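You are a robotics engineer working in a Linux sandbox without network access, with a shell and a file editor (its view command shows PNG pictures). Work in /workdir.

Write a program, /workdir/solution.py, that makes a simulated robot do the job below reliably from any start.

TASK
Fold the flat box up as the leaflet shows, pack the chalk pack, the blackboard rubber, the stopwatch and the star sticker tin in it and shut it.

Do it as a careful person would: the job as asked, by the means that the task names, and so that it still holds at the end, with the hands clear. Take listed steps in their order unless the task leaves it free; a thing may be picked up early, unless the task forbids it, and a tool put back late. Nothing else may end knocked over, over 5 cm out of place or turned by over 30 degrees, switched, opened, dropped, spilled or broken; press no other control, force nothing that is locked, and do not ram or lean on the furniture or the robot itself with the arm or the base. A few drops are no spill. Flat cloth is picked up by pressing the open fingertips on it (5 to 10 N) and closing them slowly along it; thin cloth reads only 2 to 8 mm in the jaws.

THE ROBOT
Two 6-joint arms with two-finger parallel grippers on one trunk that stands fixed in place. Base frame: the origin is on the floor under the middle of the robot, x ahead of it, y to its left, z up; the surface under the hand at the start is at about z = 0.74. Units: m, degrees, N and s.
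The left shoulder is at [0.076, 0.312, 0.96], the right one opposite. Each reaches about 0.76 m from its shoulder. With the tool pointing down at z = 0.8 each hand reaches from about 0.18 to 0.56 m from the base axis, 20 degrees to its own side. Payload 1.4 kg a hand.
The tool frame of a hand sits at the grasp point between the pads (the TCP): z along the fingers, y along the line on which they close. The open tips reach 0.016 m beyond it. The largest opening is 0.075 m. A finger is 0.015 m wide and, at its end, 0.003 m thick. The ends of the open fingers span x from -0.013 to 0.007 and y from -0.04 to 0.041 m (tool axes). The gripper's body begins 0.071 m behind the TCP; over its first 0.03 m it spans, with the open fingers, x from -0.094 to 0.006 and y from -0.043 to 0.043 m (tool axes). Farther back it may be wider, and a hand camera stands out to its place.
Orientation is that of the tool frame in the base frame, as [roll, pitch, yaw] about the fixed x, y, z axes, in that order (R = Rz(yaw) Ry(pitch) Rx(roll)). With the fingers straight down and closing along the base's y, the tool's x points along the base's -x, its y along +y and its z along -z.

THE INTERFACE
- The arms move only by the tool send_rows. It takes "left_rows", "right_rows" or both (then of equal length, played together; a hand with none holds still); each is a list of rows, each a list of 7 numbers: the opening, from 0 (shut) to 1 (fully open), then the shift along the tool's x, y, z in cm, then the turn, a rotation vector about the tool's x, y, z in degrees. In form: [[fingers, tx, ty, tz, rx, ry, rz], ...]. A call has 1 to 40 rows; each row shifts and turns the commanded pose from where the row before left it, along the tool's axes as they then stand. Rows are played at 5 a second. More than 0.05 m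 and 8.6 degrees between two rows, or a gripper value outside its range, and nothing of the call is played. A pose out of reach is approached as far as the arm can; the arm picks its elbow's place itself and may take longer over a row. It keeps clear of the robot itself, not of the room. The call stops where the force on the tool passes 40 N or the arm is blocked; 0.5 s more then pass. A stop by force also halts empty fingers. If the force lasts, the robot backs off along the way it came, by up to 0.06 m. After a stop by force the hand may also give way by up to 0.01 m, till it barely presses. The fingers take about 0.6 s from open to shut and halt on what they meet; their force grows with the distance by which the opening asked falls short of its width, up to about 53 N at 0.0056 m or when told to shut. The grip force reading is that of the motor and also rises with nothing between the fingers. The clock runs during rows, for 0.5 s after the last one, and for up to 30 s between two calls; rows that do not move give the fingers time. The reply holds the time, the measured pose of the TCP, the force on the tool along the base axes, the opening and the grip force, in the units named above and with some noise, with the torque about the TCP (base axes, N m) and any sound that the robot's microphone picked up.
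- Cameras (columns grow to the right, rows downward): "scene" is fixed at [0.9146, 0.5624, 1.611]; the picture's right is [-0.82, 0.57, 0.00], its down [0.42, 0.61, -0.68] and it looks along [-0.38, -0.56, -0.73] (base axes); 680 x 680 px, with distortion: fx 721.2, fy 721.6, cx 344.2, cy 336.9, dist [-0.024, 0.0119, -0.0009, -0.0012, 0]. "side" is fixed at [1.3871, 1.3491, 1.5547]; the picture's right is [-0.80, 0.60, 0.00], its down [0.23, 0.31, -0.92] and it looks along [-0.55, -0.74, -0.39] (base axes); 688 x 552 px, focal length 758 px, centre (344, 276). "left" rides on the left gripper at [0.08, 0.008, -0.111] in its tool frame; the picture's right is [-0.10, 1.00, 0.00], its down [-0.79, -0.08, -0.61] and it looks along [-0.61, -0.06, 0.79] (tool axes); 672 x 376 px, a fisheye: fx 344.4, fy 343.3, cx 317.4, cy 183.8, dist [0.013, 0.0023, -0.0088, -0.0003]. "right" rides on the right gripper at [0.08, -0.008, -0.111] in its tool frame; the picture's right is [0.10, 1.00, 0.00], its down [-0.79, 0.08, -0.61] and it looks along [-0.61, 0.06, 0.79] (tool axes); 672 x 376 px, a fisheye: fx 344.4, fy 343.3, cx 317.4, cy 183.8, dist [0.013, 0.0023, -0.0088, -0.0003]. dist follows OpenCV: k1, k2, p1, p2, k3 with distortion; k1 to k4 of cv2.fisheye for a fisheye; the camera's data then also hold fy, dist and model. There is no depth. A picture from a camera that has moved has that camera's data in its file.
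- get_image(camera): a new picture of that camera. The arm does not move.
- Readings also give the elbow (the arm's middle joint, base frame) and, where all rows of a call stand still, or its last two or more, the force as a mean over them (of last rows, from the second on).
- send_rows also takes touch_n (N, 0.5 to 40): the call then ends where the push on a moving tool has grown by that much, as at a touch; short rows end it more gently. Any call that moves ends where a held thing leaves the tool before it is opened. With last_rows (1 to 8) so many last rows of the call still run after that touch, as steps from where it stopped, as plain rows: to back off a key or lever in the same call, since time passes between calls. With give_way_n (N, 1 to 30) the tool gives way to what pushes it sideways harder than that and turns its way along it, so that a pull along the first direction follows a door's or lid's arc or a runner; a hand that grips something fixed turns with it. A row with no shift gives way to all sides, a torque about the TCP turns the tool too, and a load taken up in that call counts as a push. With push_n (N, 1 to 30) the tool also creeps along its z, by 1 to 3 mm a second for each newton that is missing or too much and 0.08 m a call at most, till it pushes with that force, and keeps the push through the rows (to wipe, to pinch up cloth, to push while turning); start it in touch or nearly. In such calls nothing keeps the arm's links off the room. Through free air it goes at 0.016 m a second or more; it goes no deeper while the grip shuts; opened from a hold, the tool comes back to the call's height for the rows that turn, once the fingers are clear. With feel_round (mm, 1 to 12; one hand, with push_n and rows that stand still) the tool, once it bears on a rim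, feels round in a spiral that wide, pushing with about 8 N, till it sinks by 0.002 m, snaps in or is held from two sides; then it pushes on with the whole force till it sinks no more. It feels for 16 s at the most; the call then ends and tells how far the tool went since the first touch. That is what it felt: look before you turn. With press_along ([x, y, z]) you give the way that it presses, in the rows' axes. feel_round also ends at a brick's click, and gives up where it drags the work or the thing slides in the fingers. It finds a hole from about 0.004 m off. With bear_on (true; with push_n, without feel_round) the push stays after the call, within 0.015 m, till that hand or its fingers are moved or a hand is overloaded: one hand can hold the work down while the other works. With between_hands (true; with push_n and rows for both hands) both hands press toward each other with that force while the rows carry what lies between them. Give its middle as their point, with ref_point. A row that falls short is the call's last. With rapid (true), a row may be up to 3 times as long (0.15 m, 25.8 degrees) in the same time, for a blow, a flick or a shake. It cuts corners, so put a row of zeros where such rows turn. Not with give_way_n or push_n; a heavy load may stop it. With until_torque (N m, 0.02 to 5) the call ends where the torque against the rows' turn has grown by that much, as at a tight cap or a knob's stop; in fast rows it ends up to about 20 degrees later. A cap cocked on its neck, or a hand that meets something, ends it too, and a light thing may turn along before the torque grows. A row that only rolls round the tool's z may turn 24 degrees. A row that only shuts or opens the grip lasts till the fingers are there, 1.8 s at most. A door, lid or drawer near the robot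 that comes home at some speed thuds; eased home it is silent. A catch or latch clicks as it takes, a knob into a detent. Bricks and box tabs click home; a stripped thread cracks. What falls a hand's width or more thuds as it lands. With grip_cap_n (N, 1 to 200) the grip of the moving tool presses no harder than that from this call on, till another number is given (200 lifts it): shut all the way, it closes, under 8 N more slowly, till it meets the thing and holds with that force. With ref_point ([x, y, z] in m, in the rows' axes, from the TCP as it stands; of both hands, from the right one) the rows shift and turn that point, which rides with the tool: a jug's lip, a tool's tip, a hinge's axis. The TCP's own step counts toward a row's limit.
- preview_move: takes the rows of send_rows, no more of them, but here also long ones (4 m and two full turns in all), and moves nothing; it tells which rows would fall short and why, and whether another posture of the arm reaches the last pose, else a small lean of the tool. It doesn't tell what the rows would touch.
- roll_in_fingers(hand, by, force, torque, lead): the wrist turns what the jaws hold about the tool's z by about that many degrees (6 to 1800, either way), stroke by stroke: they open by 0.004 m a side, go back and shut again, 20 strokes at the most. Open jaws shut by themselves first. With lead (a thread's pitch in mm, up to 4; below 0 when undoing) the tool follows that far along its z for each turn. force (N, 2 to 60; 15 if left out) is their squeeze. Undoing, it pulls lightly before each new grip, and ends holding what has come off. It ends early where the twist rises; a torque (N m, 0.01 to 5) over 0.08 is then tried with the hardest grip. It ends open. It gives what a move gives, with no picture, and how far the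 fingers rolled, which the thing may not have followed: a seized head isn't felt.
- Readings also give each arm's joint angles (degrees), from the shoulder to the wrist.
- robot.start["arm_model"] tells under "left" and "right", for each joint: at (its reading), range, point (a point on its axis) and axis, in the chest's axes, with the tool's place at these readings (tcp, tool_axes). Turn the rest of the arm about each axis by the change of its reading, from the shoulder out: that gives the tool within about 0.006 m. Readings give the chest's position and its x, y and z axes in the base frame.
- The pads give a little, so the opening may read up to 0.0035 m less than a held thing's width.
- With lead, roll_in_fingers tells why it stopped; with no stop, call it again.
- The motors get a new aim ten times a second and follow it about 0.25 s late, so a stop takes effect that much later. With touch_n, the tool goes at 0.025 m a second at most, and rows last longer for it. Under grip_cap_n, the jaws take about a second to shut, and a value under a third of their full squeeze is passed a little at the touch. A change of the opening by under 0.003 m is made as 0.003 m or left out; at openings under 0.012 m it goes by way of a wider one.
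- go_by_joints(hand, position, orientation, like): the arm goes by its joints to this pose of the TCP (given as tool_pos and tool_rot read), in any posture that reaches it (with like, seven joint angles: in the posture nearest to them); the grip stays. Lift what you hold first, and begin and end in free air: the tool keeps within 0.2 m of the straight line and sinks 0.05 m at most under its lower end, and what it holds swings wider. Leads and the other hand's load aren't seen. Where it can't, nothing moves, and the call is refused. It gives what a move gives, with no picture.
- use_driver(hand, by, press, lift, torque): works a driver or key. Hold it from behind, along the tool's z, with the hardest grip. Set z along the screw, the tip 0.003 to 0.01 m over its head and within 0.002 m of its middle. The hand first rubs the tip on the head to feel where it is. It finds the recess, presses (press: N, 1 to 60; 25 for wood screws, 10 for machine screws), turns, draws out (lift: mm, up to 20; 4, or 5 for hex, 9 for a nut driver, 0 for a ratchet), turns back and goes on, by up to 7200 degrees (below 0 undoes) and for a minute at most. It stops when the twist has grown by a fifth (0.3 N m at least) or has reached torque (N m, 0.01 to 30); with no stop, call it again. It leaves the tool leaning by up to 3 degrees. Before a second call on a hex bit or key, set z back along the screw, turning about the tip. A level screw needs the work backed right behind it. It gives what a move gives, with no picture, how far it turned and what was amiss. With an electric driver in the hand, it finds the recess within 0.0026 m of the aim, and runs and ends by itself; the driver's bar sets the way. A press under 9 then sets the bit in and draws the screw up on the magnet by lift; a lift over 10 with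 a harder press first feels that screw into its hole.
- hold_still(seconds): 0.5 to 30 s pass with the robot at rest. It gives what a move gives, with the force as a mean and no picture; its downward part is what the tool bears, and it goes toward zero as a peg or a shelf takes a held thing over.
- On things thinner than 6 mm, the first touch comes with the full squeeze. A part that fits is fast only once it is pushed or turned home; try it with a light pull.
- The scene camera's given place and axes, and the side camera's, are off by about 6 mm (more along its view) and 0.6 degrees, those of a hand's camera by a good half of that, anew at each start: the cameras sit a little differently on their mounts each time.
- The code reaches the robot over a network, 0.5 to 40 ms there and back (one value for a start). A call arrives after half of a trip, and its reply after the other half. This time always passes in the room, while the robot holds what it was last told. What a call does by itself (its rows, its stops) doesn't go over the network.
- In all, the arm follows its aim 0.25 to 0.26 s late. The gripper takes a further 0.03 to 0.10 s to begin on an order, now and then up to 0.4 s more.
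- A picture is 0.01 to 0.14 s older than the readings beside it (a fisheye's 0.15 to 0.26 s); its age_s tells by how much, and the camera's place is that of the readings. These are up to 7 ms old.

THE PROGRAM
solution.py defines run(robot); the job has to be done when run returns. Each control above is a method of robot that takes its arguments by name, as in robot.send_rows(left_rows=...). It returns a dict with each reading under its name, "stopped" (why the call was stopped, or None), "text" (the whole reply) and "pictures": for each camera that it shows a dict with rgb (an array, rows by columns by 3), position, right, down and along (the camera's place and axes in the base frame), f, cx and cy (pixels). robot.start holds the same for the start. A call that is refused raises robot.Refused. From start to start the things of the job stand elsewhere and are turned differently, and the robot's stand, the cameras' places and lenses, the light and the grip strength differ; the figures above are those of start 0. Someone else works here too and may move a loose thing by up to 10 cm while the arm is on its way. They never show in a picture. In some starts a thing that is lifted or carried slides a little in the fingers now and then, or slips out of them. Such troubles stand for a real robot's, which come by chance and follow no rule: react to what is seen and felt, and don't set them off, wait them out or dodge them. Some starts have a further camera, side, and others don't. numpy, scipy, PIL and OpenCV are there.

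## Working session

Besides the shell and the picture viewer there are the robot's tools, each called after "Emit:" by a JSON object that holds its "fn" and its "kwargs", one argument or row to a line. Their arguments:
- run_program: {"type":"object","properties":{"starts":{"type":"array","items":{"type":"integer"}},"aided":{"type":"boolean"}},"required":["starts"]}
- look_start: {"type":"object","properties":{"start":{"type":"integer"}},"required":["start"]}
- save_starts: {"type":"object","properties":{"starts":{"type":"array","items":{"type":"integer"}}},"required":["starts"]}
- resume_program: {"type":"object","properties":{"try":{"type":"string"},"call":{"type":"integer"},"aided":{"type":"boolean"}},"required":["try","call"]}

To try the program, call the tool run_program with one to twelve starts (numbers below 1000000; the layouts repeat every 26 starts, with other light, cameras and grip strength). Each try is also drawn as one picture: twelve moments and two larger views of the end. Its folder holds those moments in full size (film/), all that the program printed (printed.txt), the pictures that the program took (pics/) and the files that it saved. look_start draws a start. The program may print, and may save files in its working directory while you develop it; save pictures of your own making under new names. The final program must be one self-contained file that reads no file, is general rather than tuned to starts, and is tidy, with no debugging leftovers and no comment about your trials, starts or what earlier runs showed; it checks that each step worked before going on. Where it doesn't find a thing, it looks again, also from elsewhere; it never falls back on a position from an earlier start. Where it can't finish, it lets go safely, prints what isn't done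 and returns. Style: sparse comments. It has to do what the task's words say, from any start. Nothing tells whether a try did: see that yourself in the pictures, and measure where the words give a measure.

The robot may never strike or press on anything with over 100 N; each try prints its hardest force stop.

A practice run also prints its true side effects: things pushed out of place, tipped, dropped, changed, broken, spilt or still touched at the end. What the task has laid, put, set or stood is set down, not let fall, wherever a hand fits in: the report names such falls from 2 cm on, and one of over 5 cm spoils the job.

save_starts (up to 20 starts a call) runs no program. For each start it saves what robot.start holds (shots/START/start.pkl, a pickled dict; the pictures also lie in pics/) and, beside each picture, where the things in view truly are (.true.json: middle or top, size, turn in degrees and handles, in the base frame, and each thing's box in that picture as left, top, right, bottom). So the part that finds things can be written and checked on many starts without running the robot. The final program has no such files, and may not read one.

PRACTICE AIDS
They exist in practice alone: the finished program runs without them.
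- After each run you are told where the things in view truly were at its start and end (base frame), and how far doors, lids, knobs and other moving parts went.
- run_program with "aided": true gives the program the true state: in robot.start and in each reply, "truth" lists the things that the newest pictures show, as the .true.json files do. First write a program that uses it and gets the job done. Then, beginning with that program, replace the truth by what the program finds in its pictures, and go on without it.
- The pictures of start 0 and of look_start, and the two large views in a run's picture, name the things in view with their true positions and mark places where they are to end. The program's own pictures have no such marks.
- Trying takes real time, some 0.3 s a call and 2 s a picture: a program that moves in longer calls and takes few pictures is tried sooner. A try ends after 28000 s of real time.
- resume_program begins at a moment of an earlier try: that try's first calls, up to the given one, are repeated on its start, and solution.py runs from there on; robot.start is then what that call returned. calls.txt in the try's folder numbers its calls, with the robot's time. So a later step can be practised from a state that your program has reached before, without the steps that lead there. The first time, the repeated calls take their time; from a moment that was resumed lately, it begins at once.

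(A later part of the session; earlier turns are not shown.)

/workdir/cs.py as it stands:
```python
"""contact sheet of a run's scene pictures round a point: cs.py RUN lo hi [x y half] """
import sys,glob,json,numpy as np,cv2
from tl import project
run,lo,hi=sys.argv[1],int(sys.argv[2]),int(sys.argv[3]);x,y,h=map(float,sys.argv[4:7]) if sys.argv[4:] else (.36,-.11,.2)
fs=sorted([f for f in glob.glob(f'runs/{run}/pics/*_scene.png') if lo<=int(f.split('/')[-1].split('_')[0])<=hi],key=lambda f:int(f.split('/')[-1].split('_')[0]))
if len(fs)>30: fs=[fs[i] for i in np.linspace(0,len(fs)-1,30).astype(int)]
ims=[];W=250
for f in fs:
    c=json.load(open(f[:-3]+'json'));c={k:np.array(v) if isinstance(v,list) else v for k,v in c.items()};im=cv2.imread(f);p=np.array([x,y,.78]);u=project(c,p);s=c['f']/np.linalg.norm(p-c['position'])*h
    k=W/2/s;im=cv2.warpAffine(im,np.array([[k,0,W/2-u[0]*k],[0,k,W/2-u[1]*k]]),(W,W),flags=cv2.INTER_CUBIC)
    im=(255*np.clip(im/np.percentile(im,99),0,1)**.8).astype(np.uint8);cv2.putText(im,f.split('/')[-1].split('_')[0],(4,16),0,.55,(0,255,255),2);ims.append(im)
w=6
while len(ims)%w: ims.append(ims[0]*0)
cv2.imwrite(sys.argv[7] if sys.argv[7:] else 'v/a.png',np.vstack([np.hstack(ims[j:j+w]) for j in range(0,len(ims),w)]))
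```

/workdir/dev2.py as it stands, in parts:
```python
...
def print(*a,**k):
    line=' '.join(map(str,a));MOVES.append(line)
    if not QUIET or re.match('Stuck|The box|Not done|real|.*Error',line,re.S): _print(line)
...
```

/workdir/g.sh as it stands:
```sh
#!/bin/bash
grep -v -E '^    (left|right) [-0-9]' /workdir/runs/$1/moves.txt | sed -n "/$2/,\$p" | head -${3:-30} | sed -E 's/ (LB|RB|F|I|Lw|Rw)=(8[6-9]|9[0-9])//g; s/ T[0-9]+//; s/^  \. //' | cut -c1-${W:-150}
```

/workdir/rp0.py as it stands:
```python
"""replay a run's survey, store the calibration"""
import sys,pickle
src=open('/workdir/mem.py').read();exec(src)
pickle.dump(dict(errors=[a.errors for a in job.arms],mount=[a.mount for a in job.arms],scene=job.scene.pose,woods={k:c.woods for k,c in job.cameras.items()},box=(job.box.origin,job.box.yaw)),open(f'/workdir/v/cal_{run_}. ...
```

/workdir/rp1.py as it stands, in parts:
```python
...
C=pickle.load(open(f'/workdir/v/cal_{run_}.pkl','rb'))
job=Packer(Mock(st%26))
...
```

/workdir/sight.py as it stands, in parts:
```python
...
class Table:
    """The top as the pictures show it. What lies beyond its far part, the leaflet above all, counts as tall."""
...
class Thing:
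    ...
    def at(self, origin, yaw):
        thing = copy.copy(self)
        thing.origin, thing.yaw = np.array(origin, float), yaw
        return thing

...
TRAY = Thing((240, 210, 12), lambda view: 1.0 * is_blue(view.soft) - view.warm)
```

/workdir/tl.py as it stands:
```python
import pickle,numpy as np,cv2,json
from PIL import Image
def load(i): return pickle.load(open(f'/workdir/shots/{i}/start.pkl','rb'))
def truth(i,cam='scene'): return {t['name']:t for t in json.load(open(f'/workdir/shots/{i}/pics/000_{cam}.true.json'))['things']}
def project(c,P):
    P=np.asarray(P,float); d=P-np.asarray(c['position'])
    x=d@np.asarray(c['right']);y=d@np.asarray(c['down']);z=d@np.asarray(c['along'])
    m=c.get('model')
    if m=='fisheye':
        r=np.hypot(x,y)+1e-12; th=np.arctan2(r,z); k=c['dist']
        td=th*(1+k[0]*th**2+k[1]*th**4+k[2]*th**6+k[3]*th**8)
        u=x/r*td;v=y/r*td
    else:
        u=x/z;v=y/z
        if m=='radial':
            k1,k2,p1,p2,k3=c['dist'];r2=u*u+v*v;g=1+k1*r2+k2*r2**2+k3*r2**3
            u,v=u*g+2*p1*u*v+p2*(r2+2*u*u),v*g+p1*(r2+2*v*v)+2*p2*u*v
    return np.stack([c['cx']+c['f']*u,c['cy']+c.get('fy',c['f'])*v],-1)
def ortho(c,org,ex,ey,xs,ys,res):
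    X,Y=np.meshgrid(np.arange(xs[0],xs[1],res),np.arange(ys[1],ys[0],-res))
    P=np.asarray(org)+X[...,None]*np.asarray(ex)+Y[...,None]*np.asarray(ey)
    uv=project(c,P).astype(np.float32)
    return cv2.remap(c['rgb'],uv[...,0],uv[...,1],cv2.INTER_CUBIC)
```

```bash
cd /workdir; ps aux | grep rp0 | head; cat v/rp0_15*.txt v/rp0_174.txt; ls -la v/cal*; grep -l "no free way" runs/1*/moves.txt runs/09*/moves.txt | head; grep -h -c "locking the front" runs/113*/moves.txt; grep -h "real s" runs/113*/printed.txt runs/102*/printed.txt runs/09[2-4]*/printed.txt | cut -c1-200
```

```text
agent    22349  0.0  0.0   4320  2648 ?        S    08:02   0:00 grep rp0
-rw-r--r-- 1 agent agent 2032 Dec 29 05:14 v/cal_112_start134.pkl
-rw-r--r-- 1 agent agent 2032 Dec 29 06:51 v/cal_114_start148.pkl
runs/090_start61/moves.txt
1
1
1
1
1
1
1
1
real s 2033 cpu 179  lb:d rfe:c! lfe:! bw:c t:c lw:c sst:c ps:s! cp:s! sl:s
real s 2150 cpu 212 s lb:d rfe:c! lfe:! lbe:c fw:c bw:c t:c lw:c sst:c sl:s
real s 2059 cpu 180 s lb:dd rs:c rfe:c! lfe:! lbe:c fw:c bw:c t:c lw:c sst:c br:s! sl:s
real s 2004 cpu 191 s lb:d rfe:c! lfe:! bw:c t:c lw:c sst:c sl:cs
real s 2079 cpu 180  lb:d rfe:c! lfe:! lbe:c fw:c bw:c rw:c t:c lw:c sst:cs! ps:s! sl:s
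real s 2089 cpu 192  lb:ddddd rfe:c lbe:c fw:c bw:c t:c lw:c sst:cs! sl:s
real s 2036 cpu 186 s lb:d rfe:c lfe:! lbe:c fw:c bw:c t:c lw:c sst:c! sl:s
real s 2232 cpu 209 s lb:d rs:c rfe:c! lfe:! lbe:c fw:c bw:c rw:c t:c ct:! lw:cc! sst:c sl:s
real s 2172 cpu 178 s lb:dddd rfe:c! lfe:! fw:c bw:c t:c lw:c sst:c sl:cs
real s 2079 cpu 184  lb:d rfe:c! lfe:! fw:c bw:c t:c lw:c sst:cs! sl:s
real s 2060 cpu 174  lb:d rs:c rfe:c! lfe:! fw:c t:c lw:c sst:cs! br:s! sl:s
real s 2270 cpu 186 s lb:dd rfe:c lfe:! lbe:c! fw:c fw:c bw:!! t:c lw:c sst:c sl:s
real s 2088 cpu 168 s lb:dd rs:c rfe:c! lfe:! bw:c t:c lw:c sst:c sl:cs
real s 2109 cpu 172 s lb:d rfe:c! lfe:! lbe:c fw:c bw:c rw:c t:c lw:c sst:c sl:s
real s 2216 cpu 203  lb:ddd rs:c rfe:c! lfe:! rbe:c lbe:c fw:c bw:c rw:cc t:c ct:c lw:c sst:c
real s 1975 cpu 176  rfe:c lfe:! rbe:! fw:c fw:c bw:c t:c lw:c sst:cs! sl:s
real s 2899 cpu 165 ss lb:dd!! rs:c rfe:c! lfe:! bw:c t:cc lw:c sst:c sl:cs
real s 2786 cpu 170 ss lb:ddddd rfe:c! lfe:! bw:c t:c lw:c sst:c cp:s! sl:s
real s 2864 cpu 195  lb:dd ls:c! rfe:c lfe:! bw:c t:c lw:c sst:c br:s! sl:s
real s 2917 cpu 188 s lb:d rfe:c lfe:! bw:c t:c lw:cccc!! sst:cs! br:s! sl:s
real s 2763 cpu 191 s lb:d!! rfe:c! lfe:! bw:c t:c lw:c sst:c sl:s
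real s 2819 cpu 173 s lb:dddd! rfe:c! lfe:! fw:c bw:c t:c lw:c sst:c cp:! sl:cs
real s 2924 cpu 193 s lb:dddd rs:! rfe:c! lfe:! bw:c t:c lw:c sst:c sl:s
real s 2964 cpu 203 s lb:d rfe:c! lfe:! lbe:c fw:c bw:c t:c lw:c! sst:c ps:! sl:ccs
real s 2645 cpu 204 s lb:d rfe:c! lfe:! lbe:c bw:c t:c lw:c sst:c ps:! br:s! sl:s
real s 2559 cpu 207  lb:d rfe:c! lfe:! lbe:c fw:c bw:c t:c lw:c sst:c ps:! br:s! sl:s
real s 2413 cpu 168  lb:d rfe:c! lfe:! bw:c t:c lw:c sst:c ps:s! sl:s
real s 2548 cpu 205  lb:d rs:c ls:c rfe:c fw:c fw:c bw:c rw:c t:c lw:c sst:c!
real s 2489 cpu 189  rfe:c! lfe:! lbe:c fw:c bw:c rw:c t:c lw:c sst:cs! sl:s
real s 2691 cpu 188  lb:ddd rs:c rfe:c! lfe:! lbe:c fw:c bw:c t:c lw:c sst:css!! ps:! sl:s
real s 2540 cpu 199 s lb:d rfe:c! lfe:! lbe:c fw:c bw:c t:c lw:c sst:c sl:sssss
real s 2623 cpu 211 s lb:dd rfe:c! lfe:! lbe:c fw:c bw:c t:c lw:c sst:c br:s! sl:s
real s 2052 cpu 192  lb:d rfe:c! lfe:! bw:c t:c lw:c sst:cs! br:s! sl:s
real s 2091 cpu 213 s lb:ddd rfe:c lfe:! lbe:c fw:c bw:c t:c lw:c sst:c sl:s
real s 2298 cpu 228 s lb:d rs:c rfe:c! lfe:! lbe:c fw:c bw:c rw:c t:c lw:c sst:c ps:c!!!! sl:cs
real s 2082 cpu 203  lb:d rs:c rfe:c! lfe:! bw:c rw:c t:c lw:c sst:cs! sl:s
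real s 2082 cpu 197 s lb:d rfe:c! lfe:! bw:c t:c lw:c sst:c ps:s! sl:s
real s 2795 cpu 329  lb:ddd rs:ccccccc!!!!!!!!! ls:c rfe:c! lfe:! fw:c bw:c rw:c t:c ct:c! lw:c!! sst:c br:!
real s 2073 cpu 191  lb:d rfe:c! lfe:! lbe:c fw:c bw:c t:c lw:c sst:c br:s! sl:s
real s 2354 cpu 280  rfe:c lfe:! fw:c fw:c bw:c t:c ct:! lw:c sst:cs! br:! sl:c!s
```

```bash
cd /workdir; pkill -f rp0.py; export OMP_NUM_THREADS=1 OPENBLAS_NUM_THREADS=1
sed -i 's/box=(job.box.origin,job.box.yaw))/box=(job.box.origin,job.box.yaw),table=vars(job.table),tray=(job.tray.origin,job.tray.yaw),wall=job.right.wall)/' rp0.py
for r in 151 152 174; do (python rp0.py 115_start$r > v/rp0_$r.txt 2>&1 &) ; done
cat >> rp1.py <<'E'
if 'table' in C:
    job.table=Table.__new__(Table);vars(job.table).update(C['table']);job.tray=TRAY.at(*C['tray']);job.right.wall=C['wall'];job.scene.pose=C['scene']
E
cat > cl.py <<'E'
import sys
run,lo,hi=sys.argv[1],int(sys.argv[2]),int(sys.argv[3]);t0=0;out=[]
for l in open(f'runs/{run}/calls.txt'):
    l=l.split();n,t,c=int(l[0]),float(l[1]),l[3]
    if lo<=n<=hi and c!='preview_move': out.append('%d:%s%.1f'%(n,c[0].upper(),t-t0))
    t0=t
print(' '.join(out))
E
python cl.py 115_start174 590 852; ls runs/115_start174/pics/*.png | xargs -n1 basename | sort -n | awk -F_ '$1>620' | tr '\n' ' '; python cs.py 115_start174 620 900 .42 -.14 .24 v/a.png; echo; python cl.py 115_start152 1115 1218;  ls runs/115_start152/pics/*.png | xargs -n1 basename | sort -n | awk -F_ '$1>1150' | tr '\n' ' '; python cs.py 115_start152 100 1260 .42 .15 .3 v/b.png
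```

```text
590:G0.1 591:H1.0 592:G0.0 594:S3.5 596:S5.6 597:H1.0 598:G0.0 600:S1.5 602:S2.2 604:S2.8 606:S2.3 607:G0.1 608:H1.0 609:G0.0 610:H1.1 611:G0.0 613:S1.2 615:S2.0 616:H1.0 617:G0.0 619:S1.5 621:S2.1 623:S1.2 625:S0.9 627:S1.1 629:S1.4 631:S5.8 632:H8.5 634:S4.9 636:S2.7 637:G0.0 638:H1.1 639:G0.0 640:H1.1 641:G0.0 643:S1.2 645:S3.4 646:H1.0 647:G0.1 649:S1.6 651:S1.9 653:S2.7 655:S2.5 656:G0.0 657:H1.1 658:G0.0 659:H1.1 660:G0.0 662:S0.7 664:S0.8 665:H1.0 666:G0.0 668:S1.5 670:S2.1 672:S2.8 674:S2.3 675:G0.1 676:H1.0 677:G0.1 678:H1.0 679:G0.0 681:S5.5 683:S2.2 684:H1.0 685:G0.1 687:S1.6 689:S2.5 691:S1.1 693:S1.0 695:S1.1 697:S1.3 699:S5.0 700:H8.5 702:S5.0 704:S2.5 705:G0.1 706:H1.0 707:G0.1 708:H1.0 709:G0.1 711:S1.3 713:S0.8 714:H1.0 715:G0.0 717:S1.5 719:S2.0 721:S1.1 723:S0.9 725:S1.3 727:S1.3 729:S4.9 730:H8.5 732:S4.9 734:S2.7 735:G0.0 736:H1.1 737:G0.0 738:H1.1 739:G0.0 741:S0.7 743:S0.8 744:H1.0 745:G0.0 746:G0.1 747:H1.0 748:G0.1 749:H1.0 750:G0.0 752:S0.7 754:S0.8 756:S1.5 758:S2.4 760:S1.1 762:S0.9 764:S1.3 766:S1.3 768:S4.9 769:H8.5 771:S4.9 773:S2.5 774:G0.0 775:H1.1 776:G0.0 777:H1.1 778:G0.0 780:S1.2 782:S0.8 783:H1.0 784:G0.0 786:S1.5 788:S1.9 790:S1.2 792:S0.9 794:S1.1 796:S1.4 798:S5.0 799:H8.5 801:S5.0 803:S2.5 804:G0.1 805:H1.1 806:G0.0 807:H1.0 808:G0.1 810:S3.5 812:S6.1 814:S0.7 815:H1.0 816:G0.1 818:S1.6 820:S2.0 822:S1.2 824:S0.9 826:S1.2 828:S1.4 830:S5.0 831:H8.5 833:S5.0 835:S2.5 836:G0.1 837:H1.1 838:G0.0 839:H1.0 840:G0.1 842:S2.6 844:S0.7 846:S2.5 848:S0.8 850:S6.2 852:S2.2
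630_scene.png 632_left.png 634_right.png 640_left.png 649_scene.png 651_left.png 653_right.png 659_left.png 679_scene.png 681_left.png 683_right.png 689_left.png 698_scene.png 700_left.png 702_right.png 708_left.png 717_scene.png 719_left.png 721_right.png 727_left.png 747_scene.png 749_left.png 751_right.png 757_left.png 777_scene.png 779_left.png 781_right.png 787_right.png 788_scene.png 790_left.png 792_right.png 816_scene.png 818_left.png 820_right.png 826_left.png 846_scene.png 848_left.png 850_right.png 858_left.png 878_scene.png 880_left.png 882_right.png 
1115:H15.5 1117:S2.1 1118:G0.0 1119:H1.1 1120:G0.0 1121:H1.0 1122:G0.0 1124:S2.5 1126:S1.2 1128:S2.6 1130:S0.9 1132:S1.7 1134:S1.9 1135:G0.0 1137:S3.3 1138:G0.0 1139:H1.1 1140:G0.0 1142:S2.9 1144:S0.9 1146:S3.3 1148:S0.7 1149:G0.1 1151:S3.3 1152:G0.0 1153:H1.0 1154:G0.0 1156:S2.3 1158:S0.9 1160:S3.3 1162:S0.7 1163:G0.0 1165:S3.3 1166:G0.0 1167:H1.0 1168:G0.0 1170:S2.5 1172:S1.1 1174:S3.3 1176:S0.7 1177:G0.0 1179:S3.4 1180:G0.0 1181:H1.0 1182:G0.0 1184:S2.5 1186:S0.9 1188:S3.3 1190:S0.7 1191:G0.0 1193:S3.3 1194:G0.0 1195:H1.1 1196:G0.0 1198:S2.3 1200:S0.9 1202:S3.5 1204:S0.7 1205:G0.0 1207:S3.3 1208:G0.0 1209:H1.1 1210:G0.0 1212:S2.5 1214:S1.0 1216:S1.9 1218:S0.7
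1159_scene.png 1161_left.png 1163_right.png 1176_scene.png 1179_scene.png 1181_left.png 1190_scene.png 1193_scene.png 1195_left.png 1204_scene.png 1207_scene.png 1209_left.png 1218_scene.png 1221_scene.png 1223_left.png 1232_scene.png 1235_scene.png 1237_left.png 1246_scene.png 1249_scene.png 1251_left.png 
```

View /workdir/v/a.png

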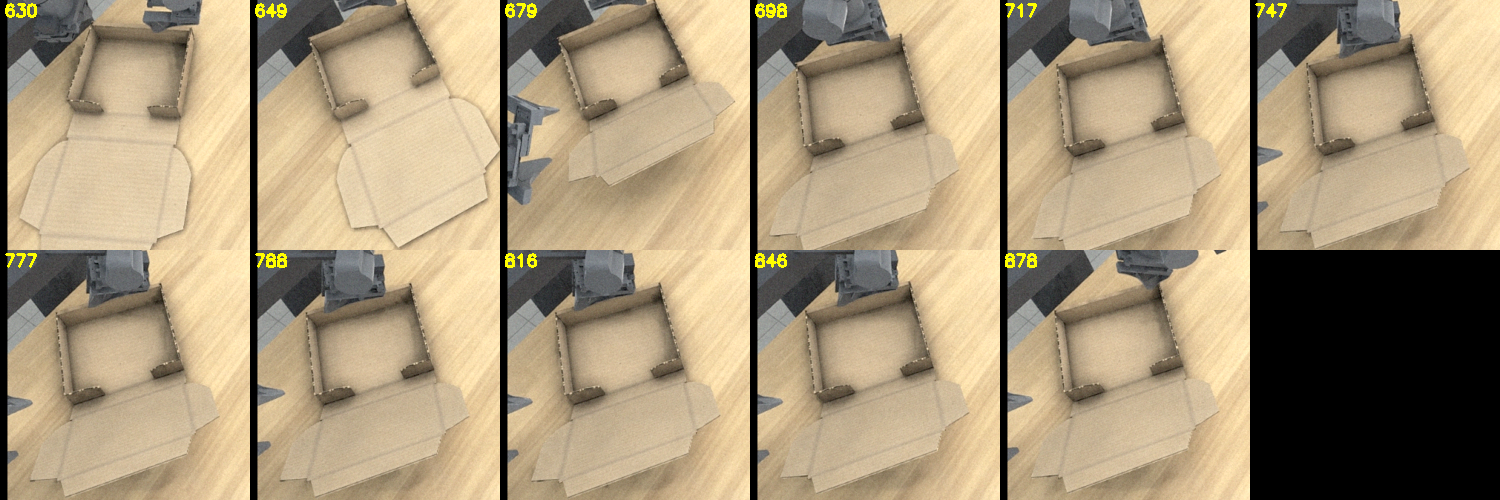

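View /workdir/v/b.png

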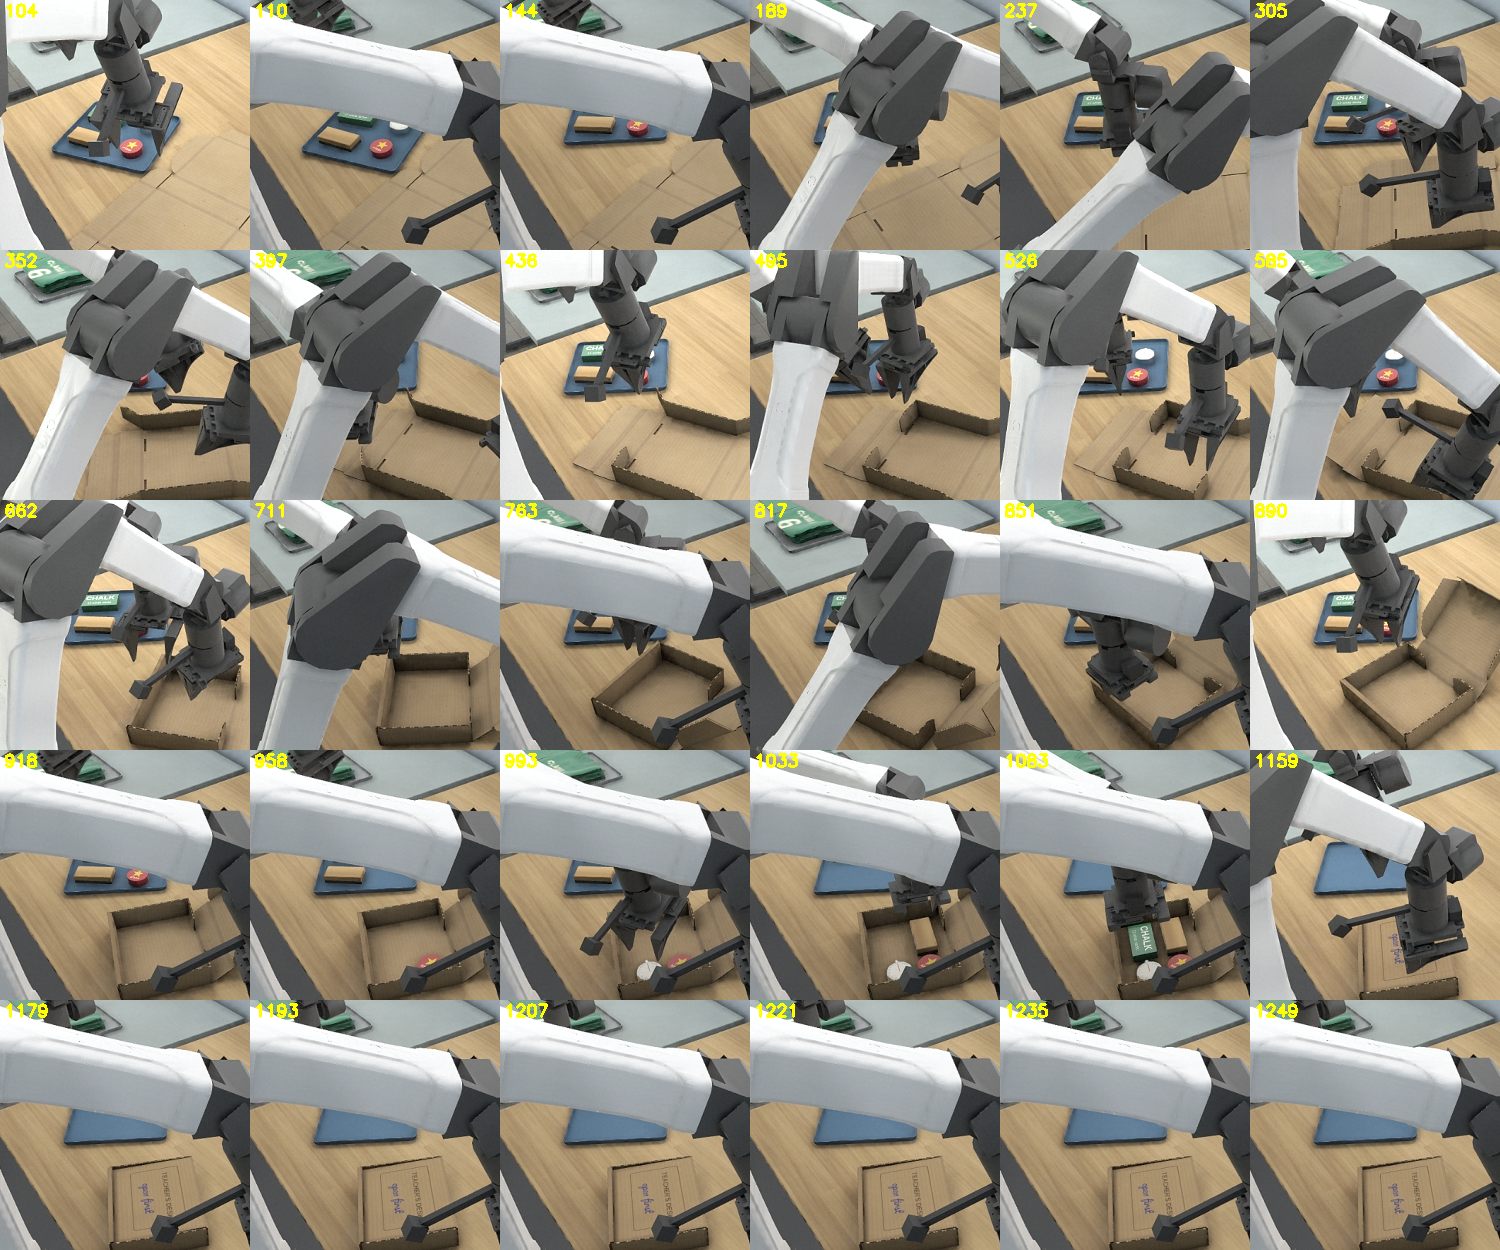

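```bash
cd /workdir; for d in runs/113* runs/102* runs/09[2-4]*; do sed -n '/folding up the back wall/,/folding in the right wing/p' $d/moves.txt | grep look | grep ' B=' | sed -E 's/.*( B=[^ ]+).*( lid=[^ ]+).*/\1\2/' | tr '\n' ';' ; echo -n " ${d#runs/} | "; done; echo; W=170 ./g.sh 113_start63 'folding up the back wall' 24; sed -n '/^class View/,/^def edge_points/p' sight.py | head -150; sed -n '/^RADII/,/^class Sweep/p' plan.py; grep -n "RADII\|def arm_balls" plan.py
```

```text
 B=43/-0? lid=6/8; 113_start134 |  B=44/1? lid=6/7; 113_start140 |  B=44/1? lid=5/7; 113_start150 |  B=44/0? lid=5/7; 113_start63 |  B=43/12? lid=4/6; 113_start64 |  B=44/0? lid=5/7; 113_start65 |  B=44/1? lid=6/8; 113_start66 |  B=42/11? lid=5/6; 113_start67 |  B=43/-0? lid=6/8; 102_start100 |  B=43/-0? lid=6/7; 102_start101 |  B=43/-0? lid=4/5; 102_start104 |  B=41/11? lid=-1/-0; B=42/90? lid=-1/-0; B=44/41? lid=8/9; 102_start109 |  B=43/1? lid=6/7; 102_start53 |  B=43/14? lid=5/6; 102_start93 |  B=43/15? lid=4/5; 102_start96 |  B=44/2? lid=4/7; 102_start99 |  B=43/0? lid=6/7; 092_start53 |  B=43/1? lid=6/7; 092_start58 |  B=44/-0? lid=5/7; 092_start59 |  B=43/-0? lid=6/7; 092_start61 |  B=43/-0? lid=6/7; 092_start62 |  B=44/-0? lid=5/7; 092_start74 |  B=44/-0? lid=5/8; 092_start76 |  B=44/-0? lid=5/8; 092_start89 |  B=43/1? lid=6/7; 093_start80 |  B=43/0? lid=6/7; 093_start81 |  B=44/-0? lid=6/8; 093_start82 |  B=42/-0? lid=6/7; 093_start86 |  B=43/-0? lid=5/7; 093_start90 |  B=44/-0? lid=5/8; 093_start91 |  B=43/0? lid=4/5; 093_start92 |  B=44/2? lid=5/7; 093_start98 |  B=44/-0? lid=5/7; 094_start75 |  B=44/1? lid=5/7; 094_start77 |  B=42/11? lid=4/6; 094_start93 |  B=42/13? lid=6/6; 094_start94 |  B=43/2? lid=6/7; 094_start95 |  B=44/11? lid=5/8; 094_start96 |  B=43/1? lid=5/7; 094_start97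 |  B=43/2? lid=5/7; 094_start99 | 
folding up the back wall at (383,-125,210)
#541 d(-3,-12)+2 |r (193,239,205) F(0,-2,-3) w0
#543 d(-3,-12)+1 |l (-75,-85,85) F(-1,5,0) w36
#547 d(-3,-12)+1 |l (-75,-85,25) F(0,0,2) w36
#549 d(-4,-15)+2 |l (-74,-86,23) F(0,0,1) w9
#551 d(-9,-12)+2 |l (-75,-85,23) F(0,-2,8) w9
#553 d(-9,-12)+2 |l (-76,-83,76) F(-1,-4,-3) w30
  look v3 s0.77 (388,-118,-124) #558 t852 d(-7,-11)+2
#560 d(-7,-11)+2 |l (-75,-83,87) F(2,4,0) w36
#562 d(-7,-11)+2 |r (139,217,120) F(2,-6,1) w75
#566 d(-7,-11)+2 |l (-76,-84,24) F(1,-1,2) w36
#568 d(-8,-13)+2 |l (-76,-86,22) F(0,-2,1) w9
#570 d(-8,-13)+2 |l (-76,-86,22) F(0,0,2) w9 |r (152,228,34) F(1,1,2) w75
#572 d(-10,-16)+2 tilt7 |l (-76,-90,49)e(-1,-4,-5) F(1,8,-2) w9
#574 d(-11,-18)+2 tilt7 |l (-78,-93,48)e(-3,-7,-7) F(0,5,-1) w9 |r (112,229,33) F(2,-5,1) w75
#576 d(-9,-10)+3 lid=7 |l (-77,-85,21) F(-2,-6,10) w9
#578 d(-6,-14)+1 lid=20 |l (-77,-86,21) F(-1,-4,12) w9 |r (112,55,123) F(-2,7,-1) w75
#579 d(-6,-15)+0 lid=20 |l (-76,-86,21) F(-1,-3,12) w9
#581 d(-6,-15)+0 lid=7 |l (-76,-86,21) F(-1,-3,12) w9 |r (160,194,128) F(-1,0,-3) w75
#583 d(-6,-15)+0 lid=7 |l (-76,-83,76) F(1,4,-3) w30
  look v3 s0.80 (384,-117,-126) #588 t889 d(-7,-11)+2 B=44/0? lid=5/7
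folding in the right wing at (384,-117,234)
#590 d(-7,-11)+2 |l (-88,-84,75) F(0,5,0) w36
#592 d(-7,-11)+2 |r (280,144,205) F(-1,6,1) w75
class View:
    def __init__(self, picture, gain=1):
        self.lens, self.gain = picture, np.float32(gain)
        self.pose, self.size = camera_pose(picture), np.array(picture['rgb'].shape[1::-1])
        size, self.play = (11, 0.5) if picture.get('model') == 'fisheye' else (5, 0.06)
        self.foreign = cv2.morphologyEx((~self.warm).astype(np.uint8), cv2.MORPH_OPEN, np.ones((size, size)))
        self.near_card = cv2.dilate(1 - self.foreign, np.ones((7, 7))).astype(np.float32)
        self.tone = self.card_tone = self.tone_without(self.foreign)

    @property
    def rgb(self):
        return self.lens['rgb'].astype(np.float32) * self.gain

    @property
    def soft(self):
        return cv2.GaussianBlur(self.rgb, (0, 0), 1.5)

    @property
    def warm(self):
        red, _, blue = cv2.split(self.soft)
        return red > 1.15 * blue + 5

    def shelve(self):
        """Free the memory that only the search for edges needs."""
        del self.foreign, self.near_card, self.tone, self.card_tone

    def tone_without(self, mask):
        tone = np.log(self.rgb + 10)
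        tone[cv2.dilate(mask, np.ones((5, 5))) > 0] = np.nan
        return tone

    def hidden_by(self, balls, radii):
        """Take only these balls to block the view, and whatever else isn't card or wood to lie behind the box."""
        offsets, mask = (balls - self.pose[0]) @ self.pose[1], np.zeros_like(self.foreign)
        sizes = 1.1 * self.lens['f'] * np.arcsin(np.minimum(radii / np.linalg.norm(offsets, axis=1), 1))
        for uv, size in zip(self.project(balls)[offsets[:, 2] > 0], sizes[offsets[:, 2] > 0]):
            cv2.circle(mask, uv.astype(int).tolist(), int(size), 1, -1)
        self.tone = self.tone_without(self.foreign * mask)
        return self

    def moved(self, by=0, w=(0, 0, 0)):
        view = copy.copy(self)
        view.pose = self.pose[0] + by, spin(w) @ self.pose[1]
        return view

    def project(self, points, pose=None):
        position, axes = pose or self.pose
        x, y, z = np.moveaxis((points - position) @ axes, -1, 0)
        k = [*self.lens.get('dist', ()), 0, 0, 0, 0, 0]
        if self.lens.get('model') == 'fisheye':
            r = np.hypot(x, y) + 1e-12
            a = np.minimum(np.arctan2(r, z), 1.5)
            gain = a * np.polyval([k[3], k[2], k[1], k[0], 1], a * a) / r
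            u, v = x * gain, y * gain
        else:
            x, y = np.clip(np.array([x, y]) / np.maximum(z, 1e-3), -1.2, 1.2)
            r = x * x + y * y
            gain = np.polyval([k[4], k[1], k[0], 1], r)
            u = x * gain + 2 * k[2] * x * y + k[3] * (r + 2 * x * x)
            v = y * gain + k[2] * (r + 2 * y * y) + 2 * k[3] * x * y
        return np.stack([self.lens['cx'] + self.lens['f'] * u, self.lens['cy'] + self.lens.get('fy', self.lens['f']) * v], -1)

    def shows(self, points):
        uv = self.project(points)
        return ((uv > 4) & (uv < self.size - 5)).all(-1)


class Camera:
    """Evens out a camera's colour cast and brightness by how the wooden top has looked in its first pictures."""

    WOOD = np.array([140, 119, 89])

    def __init__(self):
        self.woods = []

    def learn(self, view):
        points = table_grid((0.22, -0.4), (45, 70), 0.01).reshape(-1, 3)
        points = points[view.shows(points) & ((points - view.pose[0]) @ view.pose[1][:, 2] > 0.05)]
        if len(points) > 300:
            colours = sample(view.soft, view.project(points)[None])[0]
            colours = colours[colours[:, 0] >= 0.6 * np.percentile(colours[:, 0], 90)]
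            warmer = colours[np.argsort(colours[:, 0] / (colours[:, 2] + 1))][len(colours) // 2:]
            self.woods.append(np.median(warmer, 0))

    def view(self, picture):
        if len(self.woods) < 10:
            self.learn(View(picture))
        return View(picture, self.WOOD / np.median(self.woods or [self.WOOD], 0))


class Edges:
    """The pieces of edge that a view should show of a box, with what the picture holds across each of them."""

    def __init__(self, view, box, chosen=True, in_picture=True):
        self.view = view
        R, t = panel_frames(box)
        eye = np.einsum('nij,ni->nj', R, view.pose[0] - t) / MM
        sight = unit(eye[OWNER] - SPOTS)
        spots = SPOTS + Z * (MID * np.sign(sight[:, 2]) * ((sight * OUTWARD).sum(1) < 0.15))[:, None]
        points = np.einsum('nij,nj->ni', R[OWNER], spots * MM) + t[OWNER]
        near = np.einsum('kij,nki->nkj', R, points[:, None] - t) / MM
        share = (MID - near[..., 2]) / (eye[:, 2] - near[..., 2] + 1e-9)
        hit = (near + share[..., None] * (eye - near))[..., :2]
        hidden = ((hit > EXTENTS[:, ::2] + 1) & (hit < EXTENTS[:, 1::2] - 1)).all(-1) & (share > 0.008)
        slant = np.linalg.norm(np.cross(sight, TANGENTS), axis=1)
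        is_line = ~IS_CUT & (np.einsum('ni,ni->n', R[OWNER, :, 2], R[HINGED, :, 2]) > 0.85)
        shown = ~hidden.any(1) & (slant > 0.35) & ~(is_line & (np.abs(sight[:, 2]) < 0.4 * slant))
        self.index = np.flatnonzero(chosen & shown & (view.shows(points) | (not in_picture)))
        self.spots, self.points, self.owner = spots[self.index], points[self.index], OWNER[self.index]
        self.tangents = np.einsum('nij,nj->ni', R[self.owner], TANGENTS[self.index])
        self.is_line = is_line[self.index]
        self.is_face = ((sight * OUTWARD).sum(1) > 0.35)[self.index]
        self.uv = view.project(self.points)
        self.along = view.project(self.points + self.tangents * MM) - self.uv
        self.normal = unit(self.along[:, ::-1] * [1, -1])
        across = unit(np.cross(self.tangents, self.points - view.pose[0]))
        self.scale = np.abs(((view.project(self.points + across * MM) - self.uv) * self.normal).sum(1))

    def strength(self, reach):
        """Edge response up to `reach` mm to either side: a dark band for an open crease, else flutes or a change of colour."""
        n = round(reach / PITCH)
        if not len(self.index):
            return np.zeros((0, 2 * n + 1))
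        across = np.arange(-n - 18, n + 19)[:, None, None] * PITCH * (self.normal * self.scale[:, None])[:, None, None]
        uv = self.uv[:, None, None] + across + np.linspace(-6, 6, 7)[:, None] * self.along[:, None, None]
        strips = sample(self.view.tone, np.swapaxes(uv, 1, 2))
        profile, ripple = strips.mean(1), strips.mean(3).std(1)

        def blur(values, mm, order=0):
            return ndimage.gaussian_filter1d(values, mm / PITCH, 1, order, truncate=2.3)

        band = (blur(profile, 4) - blur(profile, 2)).mean(2) / 0.008
        change = blur(np.sqrt((blur(profile, 1.1, 1) ** 2).mean(2)), 1.2) / 0.007
        flutes = np.maximum(blur(ripple, 1.3) - blur(ripple, 4), 0) / 0.006
        change = np.where(self.is_face[:, None], 0.8 * blur(change, 1) + flutes, change)
        near_card = sample(self.view.near_card, uv[:, :, 3])
        return (np.where(self.is_line[:, None], band, change) * near_card)[:, 18:-18]

    def shares(self):
        """Pieces that fall on one another in the picture share what it shows there."""
        apart = self.uv[:, None] - self.uv
        across = np.abs((apart * self.normal).sum(-1)) < 3 * self.scale
        along = np.abs((apart * self.along).sum(-1)) < 7 * (self.along ** 2).sum(1)
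        return 1 / (across & along & (np.abs(self.normal @ self.normal.T) > 0.95)).sum(0).clip(1)

    def match(self, reach):
        strength = self.strength(reach)
        self.seen = np.isfinite(strength).mean(1) > 0.6
        strength = np.nan_to_num(strength)
        rows, n = np.arange(len(strength)), strength.shape[1] // 2
RADII = np.concatenate([FINGER_BALLS, FINGER_BALLS, HAND_BALLS, *LINK_BALLS.values()])[:, 3]
FINGERS, BEHIND_FINGERS, PALM, HAND = slice(0, 24), slice(24, None), slice(24, 38), slice(0, 38)
ABOVE_PADS = [*range(5, 12), *range(17, 34)]


def arm_balls(side, q, width):
    p, R, joints, axes = forward(side, q)
    finger = FINGER_BALLS[:, :3] + width[..., None, None] / 2 * Y
    hand = np.concatenate([finger, finger * [1, -1, 1], HAND_BALLS[:, :3] + 0 * p[..., None, :]], -2)
    balls, across = [p[..., None, :] + hand @ np.swapaxes(R, -1, -2)], axes[..., 1, :]
    for j, link in LINK_BALLS.items():
        along = unit(joints[..., j + 1, :] - joints[..., j, :])
        balls.append(joints[..., [j], :] + link[:, :3] @ np.stack([along, side * across, np.cross(along, across)], -2))
    return np.concatenate(balls, -2)


class Sweep:
97:RADII = np.concatenate([FINGER_BALLS, FINGER_BALLS, HAND_BALLS, *LINK_BALLS.values()])[:, 3]
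102:def arm_balls(side, q, width):
126:        body = (np.minimum(beam, post) - RADII[:-3]).min(-1) - 0.005
127:        table = (self.balls[..., 2] - RADII)[:, BEHIND_FINGERS].min(-1) - TABLE
130:        self.room = np.min([body, table, joints, (self.balls[..., 1] - RADII).min(-1) - arm.wall], 0)
139:                gap = np.minimum(gap, ((np.sqrt(np.abs(squares)) - RADII.astype(np.float32)).min(-1) - RADII).min(-1))
144:        return (gaps - np.r_[RADII[part], np.zeros(self.load.shape[1])]).min(-1)
```

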